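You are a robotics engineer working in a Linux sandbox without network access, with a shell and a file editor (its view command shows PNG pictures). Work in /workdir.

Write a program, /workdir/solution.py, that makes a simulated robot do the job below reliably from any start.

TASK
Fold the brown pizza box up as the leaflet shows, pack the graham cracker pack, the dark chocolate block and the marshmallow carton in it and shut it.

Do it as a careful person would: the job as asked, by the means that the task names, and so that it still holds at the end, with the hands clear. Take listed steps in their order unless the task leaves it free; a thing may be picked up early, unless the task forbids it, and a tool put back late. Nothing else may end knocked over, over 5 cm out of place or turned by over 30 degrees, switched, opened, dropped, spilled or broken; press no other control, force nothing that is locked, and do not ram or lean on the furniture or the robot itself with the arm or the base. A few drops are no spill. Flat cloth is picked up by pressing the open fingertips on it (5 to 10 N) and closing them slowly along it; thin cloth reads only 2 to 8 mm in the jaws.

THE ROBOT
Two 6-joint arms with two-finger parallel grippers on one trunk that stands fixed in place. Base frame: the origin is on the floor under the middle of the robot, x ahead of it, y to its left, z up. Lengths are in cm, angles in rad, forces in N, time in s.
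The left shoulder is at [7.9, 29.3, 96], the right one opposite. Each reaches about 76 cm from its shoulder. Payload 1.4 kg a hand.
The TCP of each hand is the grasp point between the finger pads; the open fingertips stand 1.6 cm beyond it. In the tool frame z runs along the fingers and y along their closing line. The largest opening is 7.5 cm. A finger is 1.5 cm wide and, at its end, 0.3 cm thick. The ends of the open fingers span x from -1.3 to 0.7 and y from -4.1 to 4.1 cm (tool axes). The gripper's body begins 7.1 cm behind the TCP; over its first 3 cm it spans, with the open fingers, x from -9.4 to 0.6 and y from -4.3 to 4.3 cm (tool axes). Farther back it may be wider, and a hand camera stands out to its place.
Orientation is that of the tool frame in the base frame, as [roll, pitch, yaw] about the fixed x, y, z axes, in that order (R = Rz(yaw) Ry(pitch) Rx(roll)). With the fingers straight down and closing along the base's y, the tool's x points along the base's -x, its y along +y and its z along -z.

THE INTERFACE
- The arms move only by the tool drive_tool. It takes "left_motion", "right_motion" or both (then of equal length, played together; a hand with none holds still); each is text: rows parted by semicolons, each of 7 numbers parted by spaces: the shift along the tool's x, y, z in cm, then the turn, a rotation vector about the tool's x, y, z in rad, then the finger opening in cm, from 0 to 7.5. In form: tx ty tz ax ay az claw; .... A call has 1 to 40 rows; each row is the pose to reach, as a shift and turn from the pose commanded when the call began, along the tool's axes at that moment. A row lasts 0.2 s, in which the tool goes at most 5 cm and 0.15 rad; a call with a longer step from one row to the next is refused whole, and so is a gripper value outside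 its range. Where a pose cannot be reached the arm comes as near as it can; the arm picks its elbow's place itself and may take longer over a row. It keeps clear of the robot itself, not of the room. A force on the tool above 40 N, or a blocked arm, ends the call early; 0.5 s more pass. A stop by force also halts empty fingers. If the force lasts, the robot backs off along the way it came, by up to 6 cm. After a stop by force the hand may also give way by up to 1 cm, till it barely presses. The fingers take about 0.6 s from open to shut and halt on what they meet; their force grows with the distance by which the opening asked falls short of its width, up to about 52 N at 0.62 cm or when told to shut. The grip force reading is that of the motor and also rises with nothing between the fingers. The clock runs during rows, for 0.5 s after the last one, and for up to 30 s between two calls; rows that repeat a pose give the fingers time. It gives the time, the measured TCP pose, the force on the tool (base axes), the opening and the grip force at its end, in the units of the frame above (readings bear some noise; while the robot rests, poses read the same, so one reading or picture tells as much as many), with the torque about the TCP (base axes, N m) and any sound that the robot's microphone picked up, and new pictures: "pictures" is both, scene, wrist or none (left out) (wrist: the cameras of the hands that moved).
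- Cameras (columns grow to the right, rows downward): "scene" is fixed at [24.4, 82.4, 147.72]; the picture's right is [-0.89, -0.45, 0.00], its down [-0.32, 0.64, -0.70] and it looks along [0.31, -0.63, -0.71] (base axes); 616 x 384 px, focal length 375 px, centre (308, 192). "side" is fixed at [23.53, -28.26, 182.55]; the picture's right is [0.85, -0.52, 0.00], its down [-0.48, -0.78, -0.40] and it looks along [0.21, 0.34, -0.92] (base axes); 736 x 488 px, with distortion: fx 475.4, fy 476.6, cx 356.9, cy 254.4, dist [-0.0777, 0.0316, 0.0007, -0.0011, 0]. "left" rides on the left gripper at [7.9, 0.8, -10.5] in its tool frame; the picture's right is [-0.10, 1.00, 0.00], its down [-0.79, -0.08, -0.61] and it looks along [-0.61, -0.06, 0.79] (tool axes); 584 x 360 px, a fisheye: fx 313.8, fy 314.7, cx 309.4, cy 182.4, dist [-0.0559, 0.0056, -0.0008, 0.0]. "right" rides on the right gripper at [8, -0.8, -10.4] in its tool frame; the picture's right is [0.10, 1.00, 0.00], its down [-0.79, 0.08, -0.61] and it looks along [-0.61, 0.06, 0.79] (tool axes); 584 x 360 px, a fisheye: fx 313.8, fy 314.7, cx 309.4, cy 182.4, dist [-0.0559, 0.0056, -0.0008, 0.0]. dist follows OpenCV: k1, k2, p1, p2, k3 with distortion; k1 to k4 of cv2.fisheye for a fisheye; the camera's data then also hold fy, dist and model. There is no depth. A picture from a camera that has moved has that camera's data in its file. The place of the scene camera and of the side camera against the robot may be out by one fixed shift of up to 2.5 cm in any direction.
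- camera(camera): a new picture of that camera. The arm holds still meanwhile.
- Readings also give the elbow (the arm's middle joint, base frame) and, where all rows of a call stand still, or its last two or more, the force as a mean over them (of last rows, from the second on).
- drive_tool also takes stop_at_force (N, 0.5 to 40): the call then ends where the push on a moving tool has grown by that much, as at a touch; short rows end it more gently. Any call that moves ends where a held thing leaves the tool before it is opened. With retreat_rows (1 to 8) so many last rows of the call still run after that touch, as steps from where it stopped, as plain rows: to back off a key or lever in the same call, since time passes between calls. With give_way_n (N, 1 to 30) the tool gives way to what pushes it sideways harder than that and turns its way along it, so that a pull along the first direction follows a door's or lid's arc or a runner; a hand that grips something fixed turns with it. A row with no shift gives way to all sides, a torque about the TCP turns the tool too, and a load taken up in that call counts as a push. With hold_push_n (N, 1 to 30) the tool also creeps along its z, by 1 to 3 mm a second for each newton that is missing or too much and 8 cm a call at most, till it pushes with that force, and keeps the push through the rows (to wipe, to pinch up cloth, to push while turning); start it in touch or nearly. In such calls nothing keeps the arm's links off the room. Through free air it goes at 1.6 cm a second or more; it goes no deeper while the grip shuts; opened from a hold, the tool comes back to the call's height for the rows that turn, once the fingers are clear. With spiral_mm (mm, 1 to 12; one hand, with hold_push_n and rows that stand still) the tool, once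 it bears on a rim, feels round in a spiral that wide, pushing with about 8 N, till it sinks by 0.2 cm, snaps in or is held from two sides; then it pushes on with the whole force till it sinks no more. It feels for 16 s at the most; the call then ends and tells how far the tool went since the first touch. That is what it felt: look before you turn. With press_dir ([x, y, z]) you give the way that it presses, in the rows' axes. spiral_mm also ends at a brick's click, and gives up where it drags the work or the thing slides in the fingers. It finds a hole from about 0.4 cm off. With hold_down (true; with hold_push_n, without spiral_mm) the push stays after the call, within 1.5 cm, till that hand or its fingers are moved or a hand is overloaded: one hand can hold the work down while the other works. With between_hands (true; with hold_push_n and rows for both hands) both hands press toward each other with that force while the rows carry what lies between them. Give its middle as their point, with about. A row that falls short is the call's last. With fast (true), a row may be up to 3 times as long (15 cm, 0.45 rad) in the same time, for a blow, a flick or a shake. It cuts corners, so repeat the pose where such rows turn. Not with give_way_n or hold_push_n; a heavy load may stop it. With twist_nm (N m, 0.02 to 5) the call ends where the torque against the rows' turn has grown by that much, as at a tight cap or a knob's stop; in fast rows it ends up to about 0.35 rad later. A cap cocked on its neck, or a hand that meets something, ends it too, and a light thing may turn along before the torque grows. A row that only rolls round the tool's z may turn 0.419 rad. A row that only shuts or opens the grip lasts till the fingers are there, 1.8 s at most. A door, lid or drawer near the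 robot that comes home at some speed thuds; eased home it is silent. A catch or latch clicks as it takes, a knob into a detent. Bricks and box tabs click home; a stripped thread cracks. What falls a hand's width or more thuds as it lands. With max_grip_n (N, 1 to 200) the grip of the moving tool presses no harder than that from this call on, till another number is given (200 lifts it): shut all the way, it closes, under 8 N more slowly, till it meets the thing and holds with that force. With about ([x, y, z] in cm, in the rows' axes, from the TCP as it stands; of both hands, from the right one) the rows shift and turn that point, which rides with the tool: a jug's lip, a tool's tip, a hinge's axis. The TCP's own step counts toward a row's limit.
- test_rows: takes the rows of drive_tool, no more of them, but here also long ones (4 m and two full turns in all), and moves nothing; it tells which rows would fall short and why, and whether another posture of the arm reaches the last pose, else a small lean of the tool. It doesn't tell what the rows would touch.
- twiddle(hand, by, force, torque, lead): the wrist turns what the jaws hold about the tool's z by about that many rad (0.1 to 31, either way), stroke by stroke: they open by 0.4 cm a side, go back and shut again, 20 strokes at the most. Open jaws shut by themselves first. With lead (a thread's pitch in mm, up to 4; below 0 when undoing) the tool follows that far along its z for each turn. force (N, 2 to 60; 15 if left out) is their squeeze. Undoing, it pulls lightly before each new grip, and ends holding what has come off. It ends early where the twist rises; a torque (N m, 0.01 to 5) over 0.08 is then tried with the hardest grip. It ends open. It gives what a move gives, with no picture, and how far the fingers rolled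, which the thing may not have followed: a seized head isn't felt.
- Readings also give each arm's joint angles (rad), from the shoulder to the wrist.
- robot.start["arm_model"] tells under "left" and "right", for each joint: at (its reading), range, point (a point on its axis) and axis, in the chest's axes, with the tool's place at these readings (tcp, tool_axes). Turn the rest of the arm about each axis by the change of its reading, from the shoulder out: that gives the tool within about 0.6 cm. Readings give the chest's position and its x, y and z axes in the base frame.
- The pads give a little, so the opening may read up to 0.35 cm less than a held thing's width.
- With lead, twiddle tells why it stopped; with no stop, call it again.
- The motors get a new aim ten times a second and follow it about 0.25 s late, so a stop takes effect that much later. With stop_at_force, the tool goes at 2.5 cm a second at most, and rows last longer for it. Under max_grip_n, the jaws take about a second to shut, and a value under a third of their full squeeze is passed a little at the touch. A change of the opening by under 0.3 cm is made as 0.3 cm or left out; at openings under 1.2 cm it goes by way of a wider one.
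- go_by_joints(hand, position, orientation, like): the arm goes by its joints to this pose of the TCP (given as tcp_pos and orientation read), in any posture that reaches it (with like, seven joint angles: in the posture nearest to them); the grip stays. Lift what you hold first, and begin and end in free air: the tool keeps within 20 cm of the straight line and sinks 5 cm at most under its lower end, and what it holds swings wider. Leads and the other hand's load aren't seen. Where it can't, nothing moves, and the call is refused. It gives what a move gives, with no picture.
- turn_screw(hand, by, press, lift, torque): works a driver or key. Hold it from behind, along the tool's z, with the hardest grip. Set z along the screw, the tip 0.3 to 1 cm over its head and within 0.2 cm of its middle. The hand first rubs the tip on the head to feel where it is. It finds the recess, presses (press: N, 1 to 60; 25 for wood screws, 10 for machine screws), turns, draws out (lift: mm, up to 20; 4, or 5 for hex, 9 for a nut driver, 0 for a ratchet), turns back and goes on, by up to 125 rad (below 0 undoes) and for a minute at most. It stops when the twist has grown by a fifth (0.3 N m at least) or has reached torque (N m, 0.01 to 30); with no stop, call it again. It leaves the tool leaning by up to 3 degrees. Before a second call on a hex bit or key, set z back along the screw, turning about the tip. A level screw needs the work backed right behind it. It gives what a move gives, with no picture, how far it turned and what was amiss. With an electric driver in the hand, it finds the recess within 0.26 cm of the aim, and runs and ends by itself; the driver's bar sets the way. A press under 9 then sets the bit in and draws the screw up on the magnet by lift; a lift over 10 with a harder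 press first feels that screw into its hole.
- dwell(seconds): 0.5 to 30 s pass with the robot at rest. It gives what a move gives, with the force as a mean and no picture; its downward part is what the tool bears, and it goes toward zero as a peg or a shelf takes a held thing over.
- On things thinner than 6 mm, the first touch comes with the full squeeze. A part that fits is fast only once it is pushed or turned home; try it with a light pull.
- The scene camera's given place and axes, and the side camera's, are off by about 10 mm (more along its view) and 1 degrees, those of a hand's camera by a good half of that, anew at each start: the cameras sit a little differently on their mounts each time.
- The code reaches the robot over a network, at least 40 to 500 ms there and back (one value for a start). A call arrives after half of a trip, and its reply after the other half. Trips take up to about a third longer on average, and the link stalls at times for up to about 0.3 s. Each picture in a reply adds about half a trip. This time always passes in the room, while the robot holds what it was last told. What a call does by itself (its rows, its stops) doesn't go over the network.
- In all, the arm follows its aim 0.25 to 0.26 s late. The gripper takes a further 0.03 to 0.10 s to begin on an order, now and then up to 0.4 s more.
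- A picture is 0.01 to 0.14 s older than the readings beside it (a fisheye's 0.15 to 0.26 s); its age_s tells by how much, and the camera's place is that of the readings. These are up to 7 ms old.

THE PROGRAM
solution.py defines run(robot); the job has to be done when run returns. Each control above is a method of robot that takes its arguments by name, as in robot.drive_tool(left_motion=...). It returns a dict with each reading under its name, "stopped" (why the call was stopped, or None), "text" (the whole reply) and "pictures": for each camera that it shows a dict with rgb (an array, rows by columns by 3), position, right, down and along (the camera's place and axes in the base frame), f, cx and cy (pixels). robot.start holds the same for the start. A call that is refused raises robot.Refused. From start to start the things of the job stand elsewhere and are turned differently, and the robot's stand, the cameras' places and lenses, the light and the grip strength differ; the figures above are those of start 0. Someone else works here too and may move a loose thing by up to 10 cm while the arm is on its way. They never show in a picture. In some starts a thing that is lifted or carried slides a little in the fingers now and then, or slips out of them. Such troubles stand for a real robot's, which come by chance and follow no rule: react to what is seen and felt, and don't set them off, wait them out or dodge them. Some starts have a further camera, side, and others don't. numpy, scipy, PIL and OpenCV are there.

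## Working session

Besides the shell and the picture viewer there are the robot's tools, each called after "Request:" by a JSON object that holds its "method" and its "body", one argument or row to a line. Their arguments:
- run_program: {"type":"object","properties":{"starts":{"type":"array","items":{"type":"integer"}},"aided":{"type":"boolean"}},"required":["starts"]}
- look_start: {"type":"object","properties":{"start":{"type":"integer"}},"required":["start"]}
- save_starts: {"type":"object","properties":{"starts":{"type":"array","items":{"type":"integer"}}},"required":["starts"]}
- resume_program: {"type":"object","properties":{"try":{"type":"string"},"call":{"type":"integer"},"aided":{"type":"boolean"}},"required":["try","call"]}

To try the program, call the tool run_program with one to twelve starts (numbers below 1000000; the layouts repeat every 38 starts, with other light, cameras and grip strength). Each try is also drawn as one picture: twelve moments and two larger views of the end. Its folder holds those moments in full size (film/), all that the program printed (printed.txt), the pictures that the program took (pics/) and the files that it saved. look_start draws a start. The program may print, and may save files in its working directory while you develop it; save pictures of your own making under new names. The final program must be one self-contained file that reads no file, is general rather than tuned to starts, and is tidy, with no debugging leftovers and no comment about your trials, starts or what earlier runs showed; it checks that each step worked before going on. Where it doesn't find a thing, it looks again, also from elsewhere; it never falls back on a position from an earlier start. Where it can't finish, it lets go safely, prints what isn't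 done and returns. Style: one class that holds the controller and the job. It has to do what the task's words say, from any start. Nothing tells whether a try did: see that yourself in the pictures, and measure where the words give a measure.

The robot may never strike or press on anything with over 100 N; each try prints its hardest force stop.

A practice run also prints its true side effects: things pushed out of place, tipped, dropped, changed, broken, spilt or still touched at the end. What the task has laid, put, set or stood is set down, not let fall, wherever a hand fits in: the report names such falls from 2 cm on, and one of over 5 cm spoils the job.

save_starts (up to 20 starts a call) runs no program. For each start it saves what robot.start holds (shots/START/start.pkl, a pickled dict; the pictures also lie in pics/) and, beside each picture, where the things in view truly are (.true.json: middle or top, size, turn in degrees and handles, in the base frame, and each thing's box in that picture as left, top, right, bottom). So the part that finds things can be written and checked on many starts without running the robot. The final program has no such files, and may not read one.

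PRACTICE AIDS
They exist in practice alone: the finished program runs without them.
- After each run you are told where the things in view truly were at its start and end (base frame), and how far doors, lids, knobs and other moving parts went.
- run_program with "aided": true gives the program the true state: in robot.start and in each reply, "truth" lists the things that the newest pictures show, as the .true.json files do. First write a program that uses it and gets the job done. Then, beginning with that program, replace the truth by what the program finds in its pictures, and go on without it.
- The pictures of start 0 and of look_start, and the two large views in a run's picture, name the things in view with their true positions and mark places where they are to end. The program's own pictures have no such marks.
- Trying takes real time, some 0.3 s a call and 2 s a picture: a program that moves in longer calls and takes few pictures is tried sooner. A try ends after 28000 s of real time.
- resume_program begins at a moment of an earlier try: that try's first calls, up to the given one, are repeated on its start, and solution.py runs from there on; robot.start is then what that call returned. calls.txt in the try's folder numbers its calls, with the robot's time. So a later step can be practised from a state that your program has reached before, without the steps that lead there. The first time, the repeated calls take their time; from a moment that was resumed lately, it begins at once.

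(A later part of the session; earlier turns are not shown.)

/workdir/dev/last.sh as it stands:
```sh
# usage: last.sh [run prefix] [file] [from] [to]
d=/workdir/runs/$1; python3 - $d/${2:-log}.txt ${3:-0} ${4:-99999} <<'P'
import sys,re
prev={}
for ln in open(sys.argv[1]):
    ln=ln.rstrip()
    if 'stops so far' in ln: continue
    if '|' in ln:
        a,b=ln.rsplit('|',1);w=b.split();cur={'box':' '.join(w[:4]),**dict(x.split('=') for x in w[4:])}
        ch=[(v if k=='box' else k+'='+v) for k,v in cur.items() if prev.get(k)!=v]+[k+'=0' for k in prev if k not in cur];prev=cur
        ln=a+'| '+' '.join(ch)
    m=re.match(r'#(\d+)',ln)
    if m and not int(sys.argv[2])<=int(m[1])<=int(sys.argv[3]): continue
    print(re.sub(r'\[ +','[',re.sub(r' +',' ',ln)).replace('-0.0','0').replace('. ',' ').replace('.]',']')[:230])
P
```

Request:
{"method": "run_program", "body": {
  "starts": [5,31,32,22,36,4,29,17],
  "aided": true
}}

```text
start 5: the program ran to its end; ended at 2483 s after 853 calls; force stops 0; side effects: none; picture: runs/081_start5/film.png
truly, at the start (base frame, cm): brown pizza box middle [47.6, 19.4, 74.1], turned -14.0 degrees; graham cracker pack middle [41.2, -7.1, 75.1], turned -100.0 degrees; brown pizza box inside top [47.6, 19.6, 74.3], turned -14.0 degrees; dark chocolate block middle [66.2, -16.3, 74.8], turned 9.0 degrees; marshmallow carton middle [50.5, -20.2, 75.3], turned -70.0 degrees; brown pizza box left side middle [36.5, 22.2, 74.1], turned to -0.0 degrees (shut 90.0, open 0.0); brown pizza box left front ear middle [33.7, 10.8, 74.1], turned to -0.0 degrees (shut 90.0, open 0.0); brown pizza box front wall middle [44.7, 7.9, 74.1], turned to -0.0 degrees (shut 90.0, open 0.0); brown pizza box left back ear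 middle [39.4, 33.6, 74.1], turned to 0.0 degrees (shut 90.0, open 0.0); brown pizza box wall top middle [44.0, 4.9, 74.1], turned to -0.0 degrees (shut 90.0, open 0.0); brown pizza box inner wall middle [43.3, 1.9, 74.1], turned to -0.0 degrees (shut 90.0, open 0.0); brown pizza box back wall middle [50.5, 31.0, 74.1], turned to -0.0 degrees (shut 90.0, open 0.0); brown pizza box right side middle [58.7, 16.7, 74.1], turned to -0.0 degrees (shut 90.0, open 0.0); brown pizza box right front ear middle [55.8, 5.3, 74.1], turned to -0.0 degrees (shut 90.0, open 0.0); brown pizza box left lid wing middle [43.2, 44.9, 74.1], turned to 0.0 degrees (shut 90.0, open 0.0); brown pizza box right back ear middle [61.5, 28.1, 74.1], turned to 0.0 degrees (shut 90.0, open 0.0)
truly, at the end (base frame, cm): brown pizza box middle [38.2, 15.4, 74.1], turned 36.0 degrees; graham cracker pack middle [39.0, 18.0, 75.4], turned -142.0 degrees; brown pizza box inside top [38.1, 15.6, 74.3], turned 36.0 degrees; dark chocolate block middle [41.3, 11.0, 75.1], turned 38.0 degrees; marshmallow carton middle [34.3, 20.3, 75.6], turned -142.0 degrees; brown pizza box lid flap middle [22.2, 37.3, 89.5], turned to 66.1 degrees (shut 90.0, open 0.0); brown pizza box right lid wing middle [33.1, 36.3, 83.9], turned to 89.9 degrees (shut 90.0, open 0.0); brown pizza box lid middle [25.8, 32.3, 82.0], turned to 11.8 degrees (shut 90.0, open 0.0); brown pizza box left lid wing middle [19.8, 26.5, 83.9], turned to 87.7 degrees (shut 90.0, open 0.0); brown pizza box right back ear middle [37.4, 26.3, 77.0], turned to 81.9 degrees (shut 90.0, open 0.0); brown pizza box back wall middle [31.3, 24.8, 75.4], turned to 26.5 degrees (shut 90.0, open 0.0); brown pizza box left back ear middle [28.3, 19.2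, 77.0], turned to 87.4 degrees (shut 90.0, open 0.0); brown pizza box right side middle [45.2, 20.6, 76.9], turned to 88.6 degrees (shut 90.0, open 0.0)
truly, parts that move: brown pizza box left side turns from 90 (shut) to 0 (open) degrees: -0 at the start, -0 to 147.3 on the way, 88.7 at the end; brown pizza box left front ear turns from 90 (shut) to 0 (open) degrees: -0 at the start, -26.1 to 165.2 on the way, 89.6 at the end; brown pizza box front wall turns from 90 (shut) to 0 (open) degrees: -0 at the start, -0 to 90.5 on the way, 89.6 at the end; brown pizza box left back ear turns from 90 (shut) to 0 (open) degrees: 0 at the start, -26.4 to 165 on the way, 87.4 at the end; brown pizza box wall top turns from 90 (shut) to 0 (open) degrees: -0 at the start, -0.4 to 97.3 on the way, 80.9 at the end; brown pizza box inner wall turns from 90 (shut) to 0 (open) degrees: -0 at the start, -0 to 113.4 on the way, 98.2 at the end; brown pizza box back wall turns from 90 (shut) to 0 (open) degrees: -0 at the start, -0.8 to 88.7 on the way, 26.5 at the end; brown pizza box right side turns from 90 (shut) to 0 (open) degrees: -0 at the start, -0 to 145.5 on the way, 88.6 at the end
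Starting this step afresh, as the left fingers have missed the card.
Starting this step afresh, as the box is not where it was.
Starting this step afresh, as the marshmallow carton is not in the fingers as it should be.
Starting this step afresh, as the marshmallow carton is not in the fingers as it should be.
Starting this step afresh, as the right arm stopped: stopped in row 3 (right hand): the held thing left the tool; the commanded pose is now the measured one.
Starting this step afresh, as the left arm stopped: stopped in row 4 (left hand): the held thing left the tool; the commanded pose is now the measured one.
Starting this step afresh, as the marshmallow carton is not in the fingers as it should be.
Starting this step afresh, as the marshmallow carton is not in the fingers as it should be.
Starting this step afresh, as the marshmallow carton is not in the fingers as it should be.
Starting this step afresh, as the marshmallow carton is not in the fingers as it should be.
Giving up, as the marshmallow carton does not get into the box. Not done: checking what is packed, shutting the lid.

start 31: the program ran to its end; ended at 1597 s after 618 calls; force stops 0; side effects: none; picture: runs/081_start31/film.png
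truly, at the start (base frame, cm): brown pizza box middle [31.0, 19.7, 74.1], turned 21.0 degrees; graham cracker pack middle [22.3, -2.2, 75.1], turned -34.0 degrees; brown pizza box inside top [30.9, 19.9, 74.3], turned 21.0 degrees; dark chocolate block middle [38.5, -6.6, 74.8], turned -97.0 degrees; marshmallow carton middle [47.0, -9.5, 75.3], turned -93.0 degrees; brown pizza box left front ear middle [24.6, 4.7, 74.1], turned to -0.0 degrees (shut 90.0, open 0.0); brown pizza box inner wall middle [37.5, 2.8, 74.1], turned to -0.0 degrees (shut 90.0, open 0.0); brown pizza box wall top middle [36.4, 5.7, 74.1], turned to -0.0 degrees (shut 90.0, open 0.0); brown pizza box front wall middle [35.3, 8.6, 74.1], turned to -0.0 degrees (shut 90.0, open 0.0); brown pizza box back wall middle [26.7, 30.8, 74.1], turned to -0.0 degrees (shut 90.0, open 0.0); brown pizza box right side middle [41.7, 23.8, 74.1], turned to -0.0 degrees (shut 90.0, open 0.0); brown pizza box right back ear middle [37.5, 34.8, 74.1], turned to 0.0 degrees (shut 90.0, open 0.0); brown pizza box left side middle [20.3, 15.6, 74.1], turned to 0.0 degrees (shut 90.0, open 0.0); brown pizza box left back ear middle [16.2, 26.6, 74.1], turned to 0.0 degrees (shut 90.0, open 0.0); brown pizza box right front ear middle [45.9, 12.8, 74.1], turned to -0.0 degrees (shut 90.0, open 0.0); brown pizza box lid middle [22.7, 41.5, 74.1], turned to -0.0 degrees (shut 90.0, open 0.0)
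truly, at the end (base frame, cm): brown pizza box middle [36.8, -33.3, 76.7], turned -70.0 degrees; graham cracker pack middle [57.1, -21.8, 75.1], turned -180.0 degrees; brown pizza box inside top [36.9, -33.2, 76.9], turned -70.0 degrees; dark chocolate block middle [40.3, -21.9, 74.8], turned -180.0 degrees; marshmallow carton middle [42.5, -30.8, 75.3], turned -179.0 degrees; brown pizza box inner wall middle [26.1, -37.3, 83.1], turned to 74.1 degrees (shut 90.0, open 0.0); brown pizza box wall top middle [24.4, -37.9, 80.9], turned to 15.0 degrees (shut 90.0, open 0.0); brown pizza box right front ear middle [30.6, -42.5, 79.9], turned to 87.4 degrees (shut 90.0, open 0.0); brown pizza box front wall middle [26.4, -37.1, 78.6], turned to 46.4 degrees (shut 90.0, open 0.0); brown pizza box left front ear middle [26.0, -30.4, 80.1], turned to 86.0 degrees (shut 90.0, open 0.0); brown pizza box right side middle [40.0, -42.0, 79.3], turned to 76.6 degrees (shut 90.0, open 0.0); brown pizza box left side middle [33.5, -24.6, 79.5], turned to 76.1 degrees (shut 90.0, open 0.0); brown pizza box right back ear middle [51.0, -37.9, 79.5], turned to 0.3 degrees (shut 90.0, open 0.0); brown pizza box back wall middle [47.9, -29.1, 76.8], turned to -2.7 degrees (shut 90.0, open 0.0); brown pizza box left back ear middle [44.5, -20.3, 79.6], turned to -3.8 degrees (shut 90.0, open 0.0); brown pizza box lid middle [58.6, -25.2, 77.5], turned to 7.2 degrees (shut 90.0, open 0.0)
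truly, parts that move: brown pizza box left front ear turns from 90 (shut) to 0 (open) degrees: -0 at the start, -13.4 to 165.7 on the way, 86 at the end; brown pizza box inner wall turns from 90 (shut) to 0 (open) degrees: -0 at the start, -0 to 131.1 on the way, 74.1 at the end; brown pizza box wall top turns from 90 (shut) to 0 (open) degrees: -0 at the start, -2.2 to 97.4 on the way, 15 at the end; brown pizza box front wall turns from 90 (shut) to 0 (open) degrees: -0 at the start, -0.6 to 92.2 on the way, 46.4 at the end; brown pizza box back wall turns from 90 (shut) to 0 (open) degrees: -0 at the start, -2.7 to 2.5 on the way, -2.7 at the end; brown pizza box right side turns from 90 (shut) to 0 (open) degrees: -0 at the start, -0 to 140 on the way, 76.6 at the end; brown pizza box right back ear turns from 90 (shut) to 0 (open) degrees: 0 at the start, -7 to 0.4 on the way, 0.3 at the end; brown pizza box left side turns from 90 (shut) to 0 (open) degrees: 0 at the start, 0 to 142.6 on the way, 76.1 at the end
Starting this step afresh, as the graham cracker pack is not in the fingers as it should be.
Starting this step afresh, as the box is not where it was.
Starting this step afresh, as the right arm stopped: out of reach.
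Starting this step afresh, as the left arm stopped: stopped in row 7 (left hand): the held thing left the tool; the commanded pose is now the measured one.
Starting this step afresh, as the right arm stopped: stopped in row 1 (right hand): the arm was blocked (hand on something outside); the commanded pose is now the measured one.
Starting this step afresh, as the right arm stopped: stopped in row 22 (right hand): the held thing left the tool; the commanded pose is now the measured one.
Giving up, as the box is not to be found. Not done: locking the front wall, folding the near back ear, folding the far back ear, raising the back wall, folding the near wing, folding the far wing, folding the lid flap, setting the box to be packed, packing the dark chocolate block, packing the marshmallow carton, packing the graham cracker pack, checking what is packed, shutting the lid.

start 32: the program ran to its end; ended at 1933 s after 741 calls; force stops 0; side effects: none; picture: runs/081_start32/film.png
truly, at the start (base frame, cm): brown pizza box middle [31.4, 16.7, 74.1], turned -1.0 degrees; graham cracker pack middle [24.1, -27.1, 75.1], turned 149.0 degrees; brown pizza box inside top [31.4, 16.9, 74.3], turned -1.0 degrees; dark chocolate block middle [35.2, -20.9, 74.8], turned -96.0 degrees; marshmallow carton middle [49.1, -13.5, 75.3], turned 2.0 degrees; brown pizza box front wall middle [31.3, 4.8, 74.1], turned to -0.0 degrees (shut 90.0, open 0.0); brown pizza box left front ear middle [19.9, 5.1, 74.1], turned to -0.0 degrees (shut 90.0, open 0.0); brown pizza box wall top middle [31.2, 1.7, 74.1], turned to -0.0 degrees (shut 90.0, open 0.0); brown pizza box inner wall middle [31.2, -1.3, 74.1], turned to -0.0 degrees (shut 90.0, open 0.0);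 brown pizza box left side middle [20.0, 16.9, 74.1], turned to -0.0 degrees (shut 90.0, open 0.0); brown pizza box right front ear middle [42.7, 4.8, 74.1], turned to -0.0 degrees (shut 90.0, open 0.0); brown pizza box right side middle [42.8, 16.6, 74.1], turned to -0.0 degrees (shut 90.0, open 0.0); brown pizza box left back ear middle [20.1, 28.6, 74.1], turned to 0.0 degrees (shut 90.0, open 0.0); brown pizza box back wall middle [31.5, 28.7, 74.1], turned to -0.0 degrees (shut 90.0, open 0.0); brown pizza box right back ear middle [42.9, 28.4, 74.1], turned to 0.0 degrees (shut 90.0, open 0.0); brown pizza box lid middle [31.7, 40.1, 74.1], turned to 0.0 degrees (shut 90.0, open 0.0)
truly, at the end (base frame, cm): brown pizza box inside top [41.5, 1.0, 74.3], turned 24.0 degrees
truly, parts that move: brown pizza box front wall turns from 90 (shut) to 0 (open) degrees: -0 at the start, -0.1 to 90.8 on the way, 89.5 at the end; brown pizza box left front ear turns from 90 (shut) to 0 (open) degrees: -0 at the start, -56.6 to 165.2 on the way, 89.6 at the end; brown pizza box wall top turns from 90 (shut) to 0 (open) degrees: -0 at the start, -0.3 to 98 on the way, 81.8 at the end; brown pizza box inner wall turns from 90 (shut) to 0 (open) degrees: -0 at the start, -0 to 114.2 on the way, 97.4 at the end; brown pizza box left side turns from 90 (shut) to 0 (open) degrees: -0 at the start, -0 to 156.4 on the way, 89.5 at the end; brown pizza box right front ear turns from 90 (shut) to 0 (open) degrees: -0 at the start, -8.5 to 168 on the way, 89.6 at the end; brown pizza box right side turns from 90 (shut) to 0 (open) degrees: -0 at the start, -0 to 140.2 on the way, 89.8 at the end; brown pizza box left back ear turns from 90 (shut) to 0 (open) degrees: 0 at the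 start, -56.9 to 166.2 on the way, 89.6 at the end
Starting this step afresh, as the right arm stopped: stopped in row 4 (right hand): the held thing left the tool; the commanded pose is now the measured one.

start 22: the program ran to its end; ended at 2272 s after 771 calls; force stops 0; side effects: none; picture: runs/081_start22/film.png
truly, at the start (base frame, cm): brown pizza box middle [37.7, 25.7, 74.1], turned -26.0 degrees; graham cracker pack middle [31.3, -6.7, 75.1], turned -60.0 degrees; brown pizza box inside top [37.7, 25.8, 74.3], turned -26.0 degrees; dark chocolate block middle [62.6, -5.9, 74.8], turned -90.0 degrees; marshmallow carton middle [43.0, -14.1, 75.3], turned 104.0 degrees; brown pizza box front wall middle [32.4, 15.0, 74.1], turned to -0.0 degrees (shut 90.0, open 0.0); brown pizza box wall top middle [31.0, 12.2, 74.1], turned to -0.0 degrees (shut 90.0, open 0.0); brown pizza box left front ear middle [22.2, 20.2, 74.1], turned to -0.0 degrees (shut 90.0, open 0.0); brown pizza box left side middle [27.4, 30.8, 74.1], turned to -0.0 degrees (shut 90.0, open 0.0); brown pizza box inner wall middle [29.7, 9.5, 74.1], turned to -0.0 degrees (shut 90.0, open 0.0); brown pizza box right front ear middle [42.7, 10.1, 74.1], turned to -0.0 degrees (shut 90.0, open 0.0); brown pizza box right side middle [47.9, 20.6, 74.1], turned to -0.0 degrees (shut 90.0, open 0.0); brown pizza box back wall middle [43.0, 36.4, 74.1], turned to -0.0 degrees (shut 90.0, open 0.0); brown pizza box left back ear middle [32.7, 41.3, 74.1], turned to 0.0 degrees (shut 90.0, open 0.0); brown pizza box right back ear middle [53.1, 31.2, 74.1], turned to 0.0 degrees (shut 90.0, open 0.0); brown pizza box lid middle [48.0, 46.6, 74.1], turned to 0.0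 degrees (shut 90.0, open 0.0)
truly, at the end (base frame, cm): brown pizza box middle [43.0, 7.2, 74.1], turned 35.0 degrees; graham cracker pack middle [39.8, 11.2, 75.4], turned -145.0 degrees; brown pizza box inside top [42.9, 7.3, 74.3], turned 35.0 degrees; dark chocolate block middle [45.5, 2.9, 75.1], turned -144.0 degrees; marshmallow carton middle [43.3, 6.7, 75.6], turned 37.0 degrees
truly, parts that move: brown pizza box front wall turns from 90 (shut) to 0 (open) degrees: -0 at the start, -0.1 to 90.5 on the way, 89.6 at the end; brown pizza box wall top turns from 90 (shut) to 0 (open) degrees: -0 at the start, -0.2 to 97.2 on the way, 81.3 at the end; brown pizza box left front ear turns from 90 (shut) to 0 (open) degrees: -0 at the start, -24.2 to 165.8 on the way, 89.6 at the end; brown pizza box left side turns from 90 (shut) to 0 (open) degrees: -0 at the start, -0 to 146.7 on the way, 89.6 at the end; brown pizza box inner wall turns from 90 (shut) to 0 (open) degrees: -0 at the start, -0 to 108.1 on the way, 97.9 at the end; brown pizza box right front ear turns from 90 (shut) to 0 (open) degrees: -0 at the start, -19 to 167.1 on the way, 89.6 at the end; brown pizza box right side turns from 90 (shut) to 0 (open) degrees: -0 at the start, -0 to 144.7 on the way, 89.7 at the end; brown pizza box back wall turns from 90 (shut) to 0 (open) degrees: -0 at the start, -0.7 to 90.4 on the way, 87.8 at the end
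Starting this step afresh, as the right arm stopped: stopped in row 4 (right hand): the held thing left the tool; the commanded pose is now the measured one.

start 36: the program ran to its end; ended at 1988 s after 728 calls; force stops 1, the hardest at 50 N; side effects: none; picture: runs/081_start36/film.png
truly, at the start (base frame, cm): brown pizza box middle [49.0, 10.1, 74.1], turned 21.0 degrees; graham cracker pack middle [39.4, -21.1, 75.1], turned 156.0 degrees; brown pizza box inside top [48.9, 10.3, 74.3], turned 21.0 degrees; dark chocolate block middle [45.9, -34.7, 74.8], turned -49.0 degrees; marshmallow carton middle [69.8, -5.2, 75.3], turned -126.0 degrees; brown pizza box left back ear middle [34.1, 16.9, 74.1], turned to 0.0 degrees (shut 90.0, open 0.0); brown pizza box left side middle [38.3, 6.0, 74.1], turned to -0.0 degrees (shut 90.0, open 0.0); brown pizza box back wall middle [44.6, 21.2, 74.1], turned to -0.0 degrees (shut 90.0, open 0.0); brown pizza box left lid wing middle [30.7, 28.4, 74.1], turned to 0.0 degrees (shut 90.0, open 0.0); brown pizza box left front ear middle [42.6, -5.0, 74.1], turned to -0.0 degrees (shut 90.0, open 0.0); brown pizza box lid middle [40.5, 31.8, 74.1], turned to 0.0 degrees (shut 90.0, open 0.0); brown pizza box front wall middle [53.3, -1.0, 74.1], turned to -0.0 degrees (shut 90.0, open 0.0); brown pizza box wall top middle [54.4, -3.9, 74.1], turned to -0.0 degrees (shut 90.0, open 0.0); brown pizza box right back ear middle [55.3, 25.2, 74.1], turned to 0.0 degrees (shut 90.0, open 0.0); brown pizza box right side middle [59.6, 14.3, 74.1], turned to -0.0 degrees (shut 90.0, open 0.0); brown pizza box inner wall middle [55.5, -6.7, 74.1], turned to -0.0 degrees (shut 90.0, open 0.0)
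truly, at the end (base frame, cm): brown pizza box middle [46.7, 4.2, 74.1], turned 33.0 degrees; graham cracker pack middle [43.7, 8.5, 75.4], turned -147.0 degrees; dark chocolate block middle [48.9, 0.6, 75.1], turned 35.0 degrees; marshmallow carton middle [46.7, 4.6, 75.6], turned -146.0 degrees; brown pizza box back wall middle [41.6, 12.0, 76.9], turned to 87.8 degrees (shut 90.0, open 0.0); brown pizza box right back ear middle [46.6, 14.8, 76.9], turned to 89.5 degrees (shut 90.0, open 0.0); brown pizza box left back ear middle [37.1, 8.5, 76.9], turned to 89.5 degrees (shut 90.0, open 0.0)
truly, parts that move: brown pizza box left back ear turns from 90 (shut) to 0 (open) degrees: 0 at the start, -22.1 to 165.3 on the way, 89.5 at the end; brown pizza box left side turns from 90 (shut) to 0 (open) degrees: -0 at the start, -0 to 145.7 on the way, 89.7 at the end; brown pizza box back wall turns from 90 (shut) to 0 (open) degrees: -0 at the start, -0.5 to 90.4 on the way, 87.8 at the end; brown pizza box left lid wing turns from 90 (shut) to 0 (open) degrees: 0 at the start, 0 to 147.3 on the way, 88.1 at the end; brown pizza box left front ear turns from 90 (shut) to 0 (open) degrees: -0 at the start, -21.8 to 166.4 on the way, 89.6 at the end; brown pizza box lid turns from 90 (shut) to 0 (open) degrees: 0 at the start, -0.1 to 94.4 on the way, 94.4 at the end; brown pizza box front wall turns from 90 (shut) to 0 (open) degrees: -0 at the start, -0.1 to 90.5 on the way, 89.6 at the end; brown pizza box wall top turns from 90 (shut) to 0 (open) degrees: -0 at the start, -0.2 to 97.2 on the way, 80.8 at the end
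Starting this step afresh, as the right arm stopped: stopped in row 10 (right hand): the force on the tool passed its limit at 50 N (the readings are from after the stop); the commanded pose is now the measured one.

start 4: the program ran to its end; ended at 2017 s after 704 calls; force stops 0; side effects: none; picture: runs/081_start4/film.png
truly, at the start (base frame, cm): brown pizza box middle [51.6, 10.8, 74.1], turned 21.0 degrees; graham cracker pack middle [42.8, -15.0, 75.1], turned -99.0 degrees; brown pizza box inside top [51.5, 10.9, 74.3], turned 21.0 degrees; dark chocolate block middle [54.9, -19.6, 74.8], turned 65.0 degrees; marshmallow carton middle [68.5, -27.9, 75.3], turned 10.0 degrees; brown pizza box left side middle [40.9, 6.7, 74.1], turned to -0.0 degrees (shut 90.0, open 0.0); brown pizza box left back ear middle [36.7, 17.7, 74.1], turned to 0.0 degrees (shut 90.0, open 0.0); brown pizza box left front ear middle [45.2, -4.3, 74.1], turned to -0.0 degrees (shut 90.0, open 0.0); brown pizza box back wall middle [47.3, 21.9, 74.1], turned to -0.0 degrees (shut 90.0, open 0.0); brown pizza box left lid wing middle [33.4, 29.2, 74.1], turned to 0.0 degrees (shut 90.0, open 0.0); brown pizza box front wall middle [55.9, -0.3, 74.1], turned to -0.0 degrees (shut 90.0, open 0.0); brown pizza box lid middle [43.2, 32.6, 74.1], turned to -0.0 degrees (shut 90.0, open 0.0); brown pizza box wall top middle [57.0, -3.2, 74.1], turned to -0.0 degrees (shut 90.0, open 0.0); brown pizza box inner wall middle [58.1, -6.1, 74.1], turned to -0.0 degrees (shut 90.0, open 0.0); brown pizza box right side middle [62.2, 14.9, 74.1], turned to -0.0 degrees (shut 90.0, open 0.0); brown pizza box right back ear middle [58.0, 25.9, 74.1], turned to 0.0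 degrees (shut 90.0, open 0.0)
truly, at the end (base frame, cm): 
truly, parts that move: brown pizza box left side turns from 90 (shut) to 0 (open) degrees: -0 at the start, -0 to 145.6 on the way, 89.6 at the end; brown pizza box left back ear turns from 90 (shut) to 0 (open) degrees: 0 at the start, -21.7 to 164.3 on the way, 89.7 at the end; brown pizza box left front ear turns from 90 (shut) to 0 (open) degrees: -0 at the start, -21.5 to 165.8 on the way, 89.6 at the end; brown pizza box back wall turns from 90 (shut) to 0 (open) degrees: -0 at the start, -0.5 to 90.5 on the way, 87.8 at the end; brown pizza box left lid wing turns from 90 (shut) to 0 (open) degrees: 0 at the start, 0 to 153.4 on the way, 91.3 at the end; brown pizza box front wall turns from 90 (shut) to 0 (open) degrees: -0 at the start, -0.1 to 90.6 on the way, 89.6 at the end; brown pizza box lid turns from 90 (shut) to 0 (open) degrees: -0 at the start, -0.1 to 94.3 on the way, 94.3 at the end; brown pizza box wall top turns from 90 (shut) to 0 (open) degrees: -0 at the start, -0.2 to 97.4 on the way, 81.5 at the end

start 29: the program ran to its end; ended at 1219 s after 433 calls; force stops 0; side effects: snack box lid is still touched; snack box flap is still touched; picture: runs/081_start29/film.png
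truly, at the start (base frame, cm): brown pizza box middle [38.7, 9.6, 74.1], turned -11.0 degrees; graham cracker pack middle [28.6, -22.4, 75.1], turned 36.0 degrees; brown pizza box inside top [38.7, 9.8, 74.3], turned -11.0 degrees; dark chocolate block middle [40.6, -26.3, 74.8], turned -94.0 degrees; marshmallow carton middle [55.6, -18.6, 75.3], turned 156.0 degrees; brown pizza box left side middle [27.5, 11.9, 74.1], turned to -0.0 degrees (shut 90.0, open 0.0); brown pizza box front wall middle [36.3, -2.1, 74.1], turned to -0.0 degrees (shut 90.0, open 0.0); brown pizza box left front ear middle [25.2, 0.3, 74.1], turned to -0.0 degrees (shut 90.0, open 0.0); brown pizza box wall top middle [35.7, -5.1, 74.1], turned to -0.0 degrees (shut 90.0, open 0.0); brown pizza box back wall middle [41.0, 21.3, 74.1], turned to -0.0 degrees (shut 90.0, open 0.0); brown pizza box left back ear middle [29.8, 23.4, 74.1], turned to 0.0 degrees (shut 90.0, open 0.0); brown pizza box inner wall middle [35.1, -8.1, 74.1], turned to -0.0 degrees (shut 90.0, open 0.0); brown pizza box right side middle [49.9, 7.3, 74.1], turned to -0.0 degrees (shut 90.0, open 0.0); brown pizza box right front ear middle [47.5, -4.2, 74.1], turned to -0.0 degrees (shut 90.0, open 0.0); brown pizza box right back ear middle [52.2, 18.9, 74.1], turned to 0.0 degrees (shut 90.0, open 0.0); brown pizza box lid middle [43.3, 32.5, 74.1], turned to 0.0 degrees (shut 90.0, open 0.0)
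truly, at the end (base frame, cm): brown pizza box middle [34.7, -17.2, 79.9], turned 48.0 degrees; graham cracker pack middle [50.3, -32.7, 75.1], turned 37.0 degrees; brown pizza box inside top [34.5, -17.0, 80.0], turned 48.0 degrees; dark chocolate block middle [40.6, -26.3, 74.8], turned -94.0 degrees; marshmallow carton middle [55.6, -18.6, 75.3], turned 156.0 degrees; brown pizza box inner wall middle [40.7, -26.7, 89.5], turned to 47.2 degrees (shut 90.0, open 0.0); brown pizza box left front ear middle [35.9, -27.9, 82.7], turned to 87.7 degrees (shut 90.0, open 0.0); brown pizza box wall top middle [41.8, -26.5, 86.7], turned to -3.6 degrees (shut 90.0, open 0.0); brown pizza box front wall middle [41.3, -24.9, 84.1], turned to 52.0 degrees (shut 90.0, open 0.0); brown pizza box left side middle [28.0, -23.7, 79.7], turned to 84.1 degrees (shut 90.0, open 0.0); brown pizza box right front ear middle [43.6, -19.2, 86.6], turned to 88.4 degrees (shut 90.0, open 0.0); brown pizza box left back ear middle [19.9, -15.5, 77.3], turned to -1.4 degrees (shut 90.0, open 0.0); brown pizza box right side middle [39.5, -10.9, 85.2], turned to 79.6 degrees (shut 90.0, open 0.0); brown pizza box back wall middle [26.6, -8.8, 77.2], turned to -4.8 degrees (shut 90.0, open 0.0)
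truly, parts that move: brown pizza box left side turns from 90 (shut) to 0 (open) degrees: -0 at the start, -0 to 141.6 on the way, 84.1 at the end; brown pizza box front wall turns from 90 (shut) to 0 (open) degrees: -0 at the start, -0.1 to 92.6 on the way, 52 at the end; brown pizza box left front ear turns from 90 (shut) to 0 (open) degrees: -0 at the start, -11.5 to 165.8 on the way, 87.7 at the end; brown pizza box wall top turns from 90 (shut) to 0 (open) degrees: -0 at the start, -3.6 to 97 on the way, -3.6 at the end; brown pizza box back wall turns from 90 (shut) to 0 (open) degrees: -0 at the start, -5 to 4 on the way, -4.8 at the end; brown pizza box left back ear turns from 90 (shut) to 0 (open) degrees: 0 at the start, -11.7 to 0 on the way, -1.4 at the end; brown pizza box inner wall turns from 90 (shut) to 0 (open) degrees: -0 at the start, -0 to 78.2 on the way, 47.2 at the end; brown pizza box right side turns from 90 (shut) to 0 (open) degrees: -0 at the start, -0 to 139.8 on the way, 79.6 at the end
Starting this step afresh, as the right arm stopped: stopped in row 7 (right hand): the held thing left the tool; the commanded pose is now the measured one.
Giving up, as the box is not to be found. Not done: locking the front wall, folding the near back ear, folding the far back ear, raising the back wall, folding the near wing, folding the far wing, folding the lid flap, setting the box to be packed, packing the dark chocolate block, packing the marshmallow carton, packing the graham cracker pack, checking what is packed, shutting the lid.

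start 17: the program ran to its end; ended at 2080 s after 783 calls; force stops 0; side effects: none; picture: runs/081_start17/film.png
truly, at the start (base frame, cm): brown pizza box middle [37.2, 10.2, 74.1], turned -15.0 degrees; graham cracker pack middle [59.9, -14.0, 75.1], turned -80.0 degrees; brown pizza box inside top [37.3, 10.3, 74.3], turned -15.0 degrees; dark chocolate block middle [39.3, -29.3, 74.8], turned -132.0 degrees; marshmallow carton middle [52.6, -33.3, 75.3], turned 52.0 degrees; brown pizza box inner wall middle [32.6, -7.3, 74.1], turned to -0.0 degrees (shut 90.0, open 0.0); brown pizza box left front ear middle [23.2, 1.7, 74.1], turned to -0.0 degrees (shut 90.0, open 0.0); brown pizza box left side middle [26.2, 13.1, 74.1], turned to -0.0 degrees (shut 90.0, open 0.0); brown pizza box front wall middle [34.2, -1.4, 74.1], turned to -0.0 degrees (shut 90.0, open 0.0); brown pizza box wall top middle [33.4, -4.4, 74.1], turned to -0.0 degrees (shut 90.0, open 0.0); brown pizza box right front ear middle [45.3, -4.1, 74.1], turned to -0.0 degrees (shut 90.0, open 0.0); brown pizza box left back ear middle [29.2, 24.4, 74.1], turned to 0.0 degrees (shut 90.0, open 0.0); brown pizza box right side middle [48.3, 7.3, 74.1], turned to -0.0 degrees (shut 90.0, open 0.0); brown pizza box back wall middle [40.2, 21.7, 74.1], turned to -0.0 degrees (shut 90.0, open 0.0); brown pizza box right back ear middle [51.2, 18.6, 74.1], turned to 0.0 degrees (shut 90.0, open 0.0); brown pizza box left lid wing middle [33.2, 35.7, 74.1], turned to 0.0 degrees (shut 90.0, open 0.0)
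truly, at the end (base frame, cm): 
truly, parts that move: brown pizza box inner wall turns from 90 (shut) to 0 (open) degrees: -0 at the start, -0 to 112.5 on the way, 98.4 at the end; brown pizza box left front ear turns from 90 (shut) to 0 (open) degrees: -0 at the start, -27 to 166.1 on the way, 89.6 at the end; brown pizza box left side turns from 90 (shut) to 0 (open) degrees: -0 at the start, -0 to 147.5 on the way, 89.5 at the end; brown pizza box front wall turns from 90 (shut) to 0 (open) degrees: -0 at the start, -0.4 to 90.5 on the way, 89.6 at the end; brown pizza box wall top turns from 90 (shut) to 0 (open) degrees: -0 at the start, -0.2 to 97 on the way, 80.8 at the end; brown pizza box right front ear turns from 90 (shut) to 0 (open) degrees: -0 at the start, -18.1 to 167.3 on the way, 89.6 at the end; brown pizza box left back ear turns from 90 (shut) to 0 (open) degrees: 0 at the start, -27.3 to 165.3 on the way, 89.6 at the end; brown pizza box right side turns from 90 (shut) to 0 (open) degrees: -0 at the start, -0 to 144.3 on the way, 89.5 at the end
```

```bash
cd /workdir; bash dev/last.sh 081_start29 | sed 's/\(dcb\|gcp\|mc\)\[[^]]*\][-0-9]*//g' | cut -c1-200
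```

```text
#43 survey e[-0.2 -0.8 -0.4] z74.59 [215, 83, 80, 114, 125, 102, 134, 130] [198, 131, 182, 135, 142, 116, 167, 151, 254, 260, 142, 139, 40, 46, 52, 41, 46, 0] | 38.7 9.6 y-11 t0
#43 carry gcp c1 r t=106/100
#55 sought gcp [50.1 -34 0.6] [50.3, -32.7, 75.1] 37.0 0
#55 start_flap ns c0 r t=132/130
#73 seen e[-0.2 -0.8 0.4] | 38.5 9.6 y-12 t0 ns=12
#73 raise_flap ns c3 r t=180/190
#105 seen e[-0.4 -0.8 0.2] | 38.8 10.2 y-11 t0 ns=83 nfe=-1 nbe=-1
#105 slide b [38 11 -0.3] left t=284/392
#123 seen e[-0.4 -0.7 -0.4] | 38.4 11.4 y-17 t0
#123 start_flap fs c4 l t=337/470
#142 seen e[-0.2 -0.7 0.4] | 38.3 11.4 y-18 t0 ns=82 fs=6
#142 start_flap fs c6 l t=399/542
#162 seen e[-0.3 -0.6 -0.4] | 37.8 11.6 y-18 t0 fs=9
#162 slide b [36 11 -0.3] left t=467/623
#180 seen e[-0.4 -0.8 -0.4] | 36.6 11.6 y-17 t0 ns=83 fs=10
#180 raise_flap fs cinf r t=523/685
#212 seen e[-0.1 -0.7 0] | 36.6 12.0 y-17 t0 ns=82 fs=83 ffe=-1 fbe=-1 fw=1
#212 crease ns c0 l t=641/838
#239 seen e[-0.4 -0.8 0] | 36.7 12.0 y-17 t0 ns=84 fw=0
#239 start_flap iw c2 l t=717/944
#258 seen e[-0.2 -0.8 0.0] | 36.6 11.8 y-17 t0 iw=10
#258 fold_ear nfe c4 r t=774/1014
#282 seen e[-0.3 -0.8 -0.2] | 36.1 11.9 y-17 t0 nfe=87
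#282 fold_ear ffe c3 r t=833/1101
#306 seen e[-0.2 -0.8 -0.1] | 36.1 11.8 y-17 t0 fs=84 ffe=88
#306 roll_front fw c1 r t=898/1201
#336 seen e[-0.2 -0.8 -0.1] iw+4 | fw=44 wt=1 iw=11
#336 lock_front iw c1 r t=969/1285
#375 seen e[-0.3 -1.1 0.0] wt-10 iw+61 | 36.1 11.9 y-17 t0 ffe=87 fw=52 wt=50 iw=13
#375 lock_front iw c1 r t=1074/1412
#392 >> stopped in row 7 (right hand): the held thing left the tool; the commanded pose is now the measured one
#392 TROUBLE the right arm stopped: stopped in row 7 (right hand): the held thing left the tool; the commanded pose is now the measured one ['lock_front:1469', 'move:675', 'drive:49'] | 36.0 11.9 y-17
#411 >> stopped in row 15 (right hand): the held thing left the tool; the commanded pose is now the measured one
#429 sought b [6.3 -21.5 -1.6] None None None
#429 seen e[-28.4 -4.4 -137.9] fs+49 fw-48 wt+43 iw+43 bw+5 lf+31    [-76, -35, -71, -35, -147, -64, -35, -145, -109, -110, -113, -45, -70] | 34.7 -17.1 y48 t21 ns=84 fs=80 nfe=88 ffe=88 fw=52
#433 END t=1219/1733 9 | 34.7 -17.2 y48 t21
```

```bash
cd /workdir && bash dev/last.sh 081_start31 | sed 's/\(dcb\|gcp\|mc\)\[[^]]*\][-0-9]*//g' | cut -c1-200
```

```text
#43 survey e[-0.6 0.2 0] z75.35 [92, 37, 80, -21, 56, -88, 87, 82] [88, 37, 121, 92, 89, 68, 43, 63, 127, 133, 121, 141, 40, 47, 52, 52, 14, 26] | 31.0 19.7 y21 t0
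#43 carry mc c0 r t=96/93
#55 sought mc [41.9 -30.6 0 ] [42.5, -30.8, 75.3] -179.0 0
#55 carry dcb c0 r t=121/124
#67 sought dcb [40 -22.1 0 ] [40.3, -21.9, 74.8] -180.0 0
#67 carry gcp c0 r t=148/152
#71 TROUBLE the graham cracker pack is not in the fingers as it should be ['carry:1642', 'check_grip:1656'] | 
#77 sought gcp [22 -7.5 2.5] [22.4, -7.6, 75.1] -39.0 0
#77 carry gcp c0 r t=175/179
#89 sought gcp [56.5 -21.8 0 ] [57.1, -21.8, 75.1] -180.0 0
#89 slide b [36 14 0.4] left t=206/213
#104 seen e[-1.2 -0.1 -0.2] | 33.3 16.4 y21 t0
#104 start_flap ns c3 l t=238/261
#107 TROUBLE the box is not where it was ['start_flap:1183', 'hover:62', 'hover:736'] | 
#118 seen e[-1.3 -0.4 -0.2] | 
#118 start_flap ns c2 l t=274/309
#137 seen e[-1.4 -0.2 -0.6] | ns=14
#137 slide b [38 8 0.4] left t=327/411
#153 seen e[-1.5 -0.5 -0.4] | 37.5 10.3 y21 t0
#153 slide b [40 5 0.4] left t=382/496
#169 seen e[-1.6 -0.3 -1.0] | 40.6 6.8 y22 t0
#169 raise_flap ns c6 r t=429/548
#192 >> right hand out of reach, approached as far as the arm can: row 1 (row 1: the arm can't take that pose from this posture; short by 0.0 cm and 0.07 rad)
#192 TROUBLE the right arm stopped: out of reach ['raise_flap:1266', 'bend:1275', 'leave_wall:1338'] | 42.6 8.5 y24 t0 ns=68
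#204 seen e[-1.6 -0.3 -1.0] | ns=60
#204 start_flap fs c4 l t=525/676
#223 seen e[-1.0 -0.2 -0.8]    | 42.8 8.5 y24 t0 fs=12
#223 raise_flap fs c13 l t=581/752
#255 seen e[-1.4 -0.5 -1.0] | 43.0 9.0 y23 t0 fs=83 ffe=-1 fbe=-1
#255 crease ns c1 l t=694/912
#273 >> stopped in row 7 (left hand): the held thing left the tool; the commanded pose is now the measured one
#273 TROUBLE the left arm stopped: stopped in row 7 (left hand): the held thing left the tool; the commanded pose is now the measured one ['crease:1313', 'move:675', 'drive:49'] | 44.8 9.8 y21 t0 ns=1
#289 seen e[-1.8 -0.5 -1.5] ns+3 nfe+9 | 46.2 10.1 y23 t0 ns=85
#289 crease fs c1 r t=772/1039
#304 >> stopped in row 1 (right hand): the arm was blocked (hand on something outside); the commanded pose is now the measured one
#304 TROUBLE the right arm stopped: stopped in row 1 (right hand): the arm was blocked (hand on something outside); the commanded pose is now the measured one ['crease:1311', 'shove:690', 'move:675'] 
#320 seen e[-1.4 -0.5 -0.6] ffe+3 | 44.2 9.9 y18 t0 ns=84 fs=83
#320 start_flap iw c1 r t=844/1127
#338 seen e[-1.1 -0.3 -0.5]   | 44.2 9.6 y18 t0 iw=11
#338 fold_ear nfe c2 r t=889/1189
#362 seen e[-1.6 -0.3 -0.6] | 44.3 9.5 y16 t0 ns=85 nfe=86
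#362 slide b [42 8 0.2] left t=952/1273
#380 seen e[-1.5 -0.1 -0.5]  | 43.9 8.6 y9 t0 ns=84
#380 fold_ear ffe c5 r t=996/1313
#404 seen e[-1.3 -0.5 -0.6] ffe+3 | 42.7 8.7 y7 t0 fs=84 ffe=88
#404 roll_front fw c2 r t=1065/1389
#434 seen e[-1.3 -0.3 -0.5] ffe+3 fw-12 wt+6 iw+18 | 42.6 8.7 y7 t0 fw=43 wt=1 iw=13
#434 lock_front iw c2 r t=1132/1467
#473 seen e[-1.3 -0.3 -0.8] ffe+4 wt-11 iw+12 | 42.6 8.5 y7 t0 ns=85 fw=52 wt=57 iw=34
#473 lock_front iw c3 r t=1233/1657
#512 seen e[-1.3 -0.3 -0.7] ffe+5 wt+18 iw-18 | wt=27 iw=74
#512 lock_front iw c5 r t=1335/1919
#537 >> stopped in row 22 (right hand): the held thing left the tool; the commanded pose is now the measured one
#537 TROUBLE the right arm stopped: stopped in row 22 (right hand): the held thing left the tool; the commanded pose is now the measured one ['lock_front:1474', 'move:675', 'drive:49'] | 42.8 8.7 y7 t
#554 seen e[-1.2 -0.6 -0.6] ffe+8 wt+15 iw-18 | 42.9 8.7 y7 t0 fs=83 fw=52 wt=27 iw=74
#554 lock_front iw c6 r t=1434/2144
#614 sought b [68.7 18.2 -0.7] None None None
#614 seen e[31.8 51.9 24.8] ns+9 fs+10 nfe+8 ffe+5 nbe+3 fw+47 wt+70 iw+6 l-14    [-122, -110, -68, -92, -98, -213, -77, -86, -62, -19, -56, -191] | 36.9 -33.7 y-67 t35 ns=76 fs
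#618 END t=1597/2587 9 | 36.8 -33.3 y-70 t1 ffe=87 fw=46 wt=15 iw=74 bw=-3 l=7 fW=1 nW=0
```

```bash
cd /workdir && bash dev/last.sh 081_start29 moves 212 232 | cut -c1-170; echo; bash dev/last.sh 081_start29 moves 336 420 | cut -c1-170
```

```text
#212 seen e[-0.1 -0.7 0] | 
#212 crease ns c0 l t=641/838
#214 r glance 65 [0 -0.1 -0.1] e[-0.1 -0.9 -0.2]
#215 r hold_down [0 -18 1.5] at [-0 -17.9 1.6] F -1 -1 2 g0.00 | 
#216 r hold_down [0 -18 0.1] at [-0 -17.9 0.5] F 0 -1 3 g0.00 | fw=0
#217 r hold_down [-0 -17.9 0.5] at [0 -17.8 0.6] F -1 1 26 g0.00 L9/0.29 | 
#219 l glance 106 [-0.2 0 0.1] e[-0.4 -0.8 0]
#220 l crease [-8.3 0 4.4] at [-7.8 0.1 4.2] F -5 2 1 g3.50 | ns=104
#221 l shove [-8.3 0 4.4] at [-7.6 0 4.2] F 0 1 -1 g1.57 | ns=106
#222 l shove [-7.2 0 4.2] at [-6.6 0.1 4.1] F -2 1 -1 g1.60 | ns=119
#223 l shove [-6.4 0 3.8] at [-5.4 0.1 3.7] F -2 2 1 g1.60 | ns=133
#224 l shove [-5.6 0 3.2] at [-5.2 0.1 3.5] F -3 1 4 g1.62 | ns=137 nfe=-3 nbe=-3
#225 l shove [-5 0 2.4] at [-5.1 0.1 3.3] F -5 2 10 g1.62 | ns=140 nfe=-6 nbe=-7
#226 l shove [-4.5 0 1.5] at [-6.5 -0 2 ] F -4 1 15 g1.65 | ns=142 nfe=-11 nbe=-12
#228 l crease [-8.3 0 4.4] at [-8.7 0 4.4] F 2 0 0 g1.57 | 36.7 12.0 y-17 t0 ns=96 nfe=-1 nbe=-1
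#229 l crease [-8.3 0 10.4] at [-8.5 -0.1 10.1] F 1 -1 -2 g2.98 | ns=84
#230 r withdraw [0.2 -17.8 9 ] at [-0 -17.9 8.8] F 2 0 -2 g0.00 | 

#336 seen e[-0.2 -0.8 -0.1] iw+4 | 
#336 lock_front iw c1 r t=969/1285
#339 l glance 110 [0 0 0.2] e[-0.2 -0.8 0.1] iw+4
#340 l hold_down [-3 3 1.6] at [-2.9 3.1 1.8] F -1 0 2 g0.00 | 
#341 l hold_down [-3 3 0.2] at [-3 3.1 0.4] F -1 2 4 g0.00 | 
#342 l hold_down [-3 3.1 0.6] at [-2.9 3 0.5] F 0 -1 25 g0.00 L7/0.30 | 
#344 r glance 55 [-0.1 0 -0.1] e[-0.3 -0.8 0] iw+4
#345 r lock_front [0 -16.5 7.3] at [-0.2 -16.6 7.1] F 1 -1 -2 g7.00 | fw=43
#346 r shove [0 -7.9 9.2] at [-0.2 -8.9 8.2] F -1 -4 0 g7.00 | nfe=90 ffe=90 fw=90 wt=4 iw=12
#347 r shove [0 -5.6 8.2] at [-0.3 -7.2 7.2] F 0 -5 3 g6.97 | fs=83 nfe=116 ffe=112 fw=92 wt=34 iw=24
#348 r shove [0 -5.1 7.3] at [-0.3 -6.5 6.3] F -1 -4 8 g7.00 | ns=83 ffe=113 wt=60
#349 r shove [0 -5.1 6.4] at [-0.2 -6.3 6.4] F -4 -9 13 g7.00 | fs=84 ffe=114 fw=93 wt=61
#350 r lock_front [0 -5.4 5.2] at [-0.2 -6 6.4] F -3 -10 18 g4.88 | ns=84 fw=92 wt=63
#351 r lock_front [0 -6 4.1] at [-0.3 -5.9 6.4] F -3 -10 20 g4.00 L7/0.22 | 36.1 11.9 y-17 t0 fs=85 wt=64 iw=25
#352 r lock_front [0 -9.3 1 ] at [-0.4 -8.9 5.4] F -2 -10 23 g3.27 | ns=85 iw=27
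#353 r lock_front [0 -9.3 1 ] at [-0.4 -8.9 6.3] F -2 -5 20 g2.90 | ns=86 fs=86 iw=28
#354 r lock_front [0 -9.3 1 ] at [-0.3 -8.2 6.2] F -1 -3 17 g0.00 | ns=88 fs=88 ffe=116 fw=91 wt=76 iw=17
#355 r lock_front [0 -9.3 1 ] at [-0.2 -8.2 6.1] F -1 -2 17 g0.00 | 
#356 r lock_front [0 -8.8 1 ] at [-0.3 -7.6 6.1] F -1 -2 18 g0.00 | 
#357 r lock_front [0 -8.8 1 ] at [-0.2 -7.5 6.1] F -1 -1 17 g0.00 | 
#358 r lock_front [0 -8.8 0.8] at [-0.3 -7.6 6.1] F -1 -3 29 g0.00 L8/0.14 | ns=89 fs=89 ffe=117 wt=80 iw=13
#359 r lock_front [0 -8.8 2.6] at [-0.2 -6.8 6.1] F -3 -3 9 g1.35 | ns=90 nfe=113 ffe=101 fw=90 wt=82 iw=14
#360 r lock_front [0 -8.8 2.6] at [-0.3 -7.4 6 ] F -1 -2 10 g0.00 | nfe=112 ffe=100 fw=91 wt=81 iw=15
#361 r lock_front [0 -8.8 0.8] at [-0.3 -7.5 6 ] F -1 -2 29 g0.00 L8/0.14 | ns=91 nfe=111 wt=83 iw=17
#362 r lock_front [0 -8.8 2.6] at [-0.2 -6.7 6 ] F 0 0 11 g1.32 | nfe=109 ffe=98 fw=90 wt=84
#363 r lock_front [0 -8.8 2.6] at [-0.2 -7.2 5.8] F 0 0 10 g0.00 | ffe=99 fw=91
#364 r lock_front [0 -8.8 0.8] at [-0.3 -7 6 ] F 0 -3 27 g0.00 L8/0.15 | fs=90 nfe=107 ffe=98 iw=19
#365 r lock_front [0 -8.8 10 ] at [-0.3 -9 9.6] F -2 -1 -2 g4.03 | ns=84 fs=84 nfe=87 ffe=87 fw=52 wt=50 iw=13
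#366 l withdraw [-2.8 3.1 9 ] at [-3 2.9 8.8] F 0 0 -1 g0.00 | 
#375 seen e[-0.3 -1.1 0.0] wt-10 iw+61 | 
#375 lock_front iw c1 r t=1074/1412
#378 l glance 88 [0.1 0.1 0 ] e[-0.2 -1.0 0.0] wt-10 iw+62
#379 l hold_down [0 5 1.4] at [0.1 5.2 1.6] F -1 -1 2 g0.00 | 
#380 l hold_down [0 5 0] at [0.1 5.1 0.3] F 0 0 1 g0.00 | 
#381 l hold_down [0.1 5.1 0.4] at [0 5 0.3] F 0 -1 25 g0.00 L8/0.29 | 
#383 r glance 86 [0.1 0.2 0.4] e[-0.2 -0.8 0.4] wt-8 iw+61
#384 r lock_front [0 -8.7 6.4] at [-0.1 -8.5 7 ] F -2 -2 2 g7.03 | fw=74 wt=66 iw=15
#385 r shove [0 -7.9 9.2] at [-0.2 -8.5 8.2] F 0 -1 -3 g7.03 | fw=68 wt=56 iw=14
#386 r shove [0 -5.6 8.2] at [-0.3 -6.5 7.4] F -2 -2 2 g7.03 | fs=83 nfe=88 ffe=88 fw=80 wt=63 iw=15
#387 r shove [0 -5.1 7.3] at [-0.1 -5.6 6.8] F -1 -1 2 g7.03 | fs=84 nfe=91 ffe=94 fw=86 wt=66 iw=18
#388 r shove [0 -5.1 6.4] at [-0.1 -5.2 6.2] F -1 0 3 g7.03 | ns=85 fs=85 nfe=95 ffe=98 fw=89 iw=24
#389 r lock_front [0 -5.4 5.2] at [0 -5.9 4.3] F 2 3 5 g5.00 | ns=90 fs=90 nfe=89 ffe=89 fw=86 wt=86 iw=42
#390 r lock_front [0 -6 4.1] at [0 -6.7 2.8] F 1 2 5 g4.03 | nfe=90 ffe=90 fw=89 wt=97 iw=54
#391 r lock_front [0 -9.3 1 ] at [-0.1 -9.3 0.5] F -1 -1 1 g3.10 | 36.0 11.9 y-17 t0 iw=59
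#392 >> stopped in row 7 (right hand): the held thing left the tool; the commanded pose is now the measured one
#392 r lock_front [0 -9.3 1 ] at [-0.2 -9.9 0.7] F 1 1 0 g3.05 | ns=88 fs=88 wt=82 iw=78
#392 TROUBLE the right arm stopped: stopped in row 7 (right hand): the held thing left the tool; the commanded pose is now the measured one ['lock_front:1469', 'move:675'
#394 r release at [-0.1 -8 0.6] F 0 1 1 g5.58 | 36.0 11.8 y-17 t0 nfe=89 ffe=89 fw=87 wt=75 iw=59
#395 r withdraw [2.9 -5 8.6] at [2.1 -6.6 6.9] F 1 2 -4 g5.62 | 37.5 11.3 y-13 t12 ns=82 fs=82 nfe=88 ffe=88 nbe=-2 fw=83 wt=39 iw=62 bw=4 l=8
#396 l release at [1.9 4.2 2.2] F 1 0 10 g2.45 | 37.7 11.7 y-14 t11 fs=81 fw=81 wt=40 iw=60 l=7
#397 l withdraw [1.9 10.2 9.7] at [0.1 10.4 7.5] F -3 -2 -1 g2.48 | 38.3 12.4 y-15 t10 ffe=87 fw=80 l=5
#411 >> stopped in row 15 (right hand): the held thing left the tool; the commanded pose is now the measured one
```

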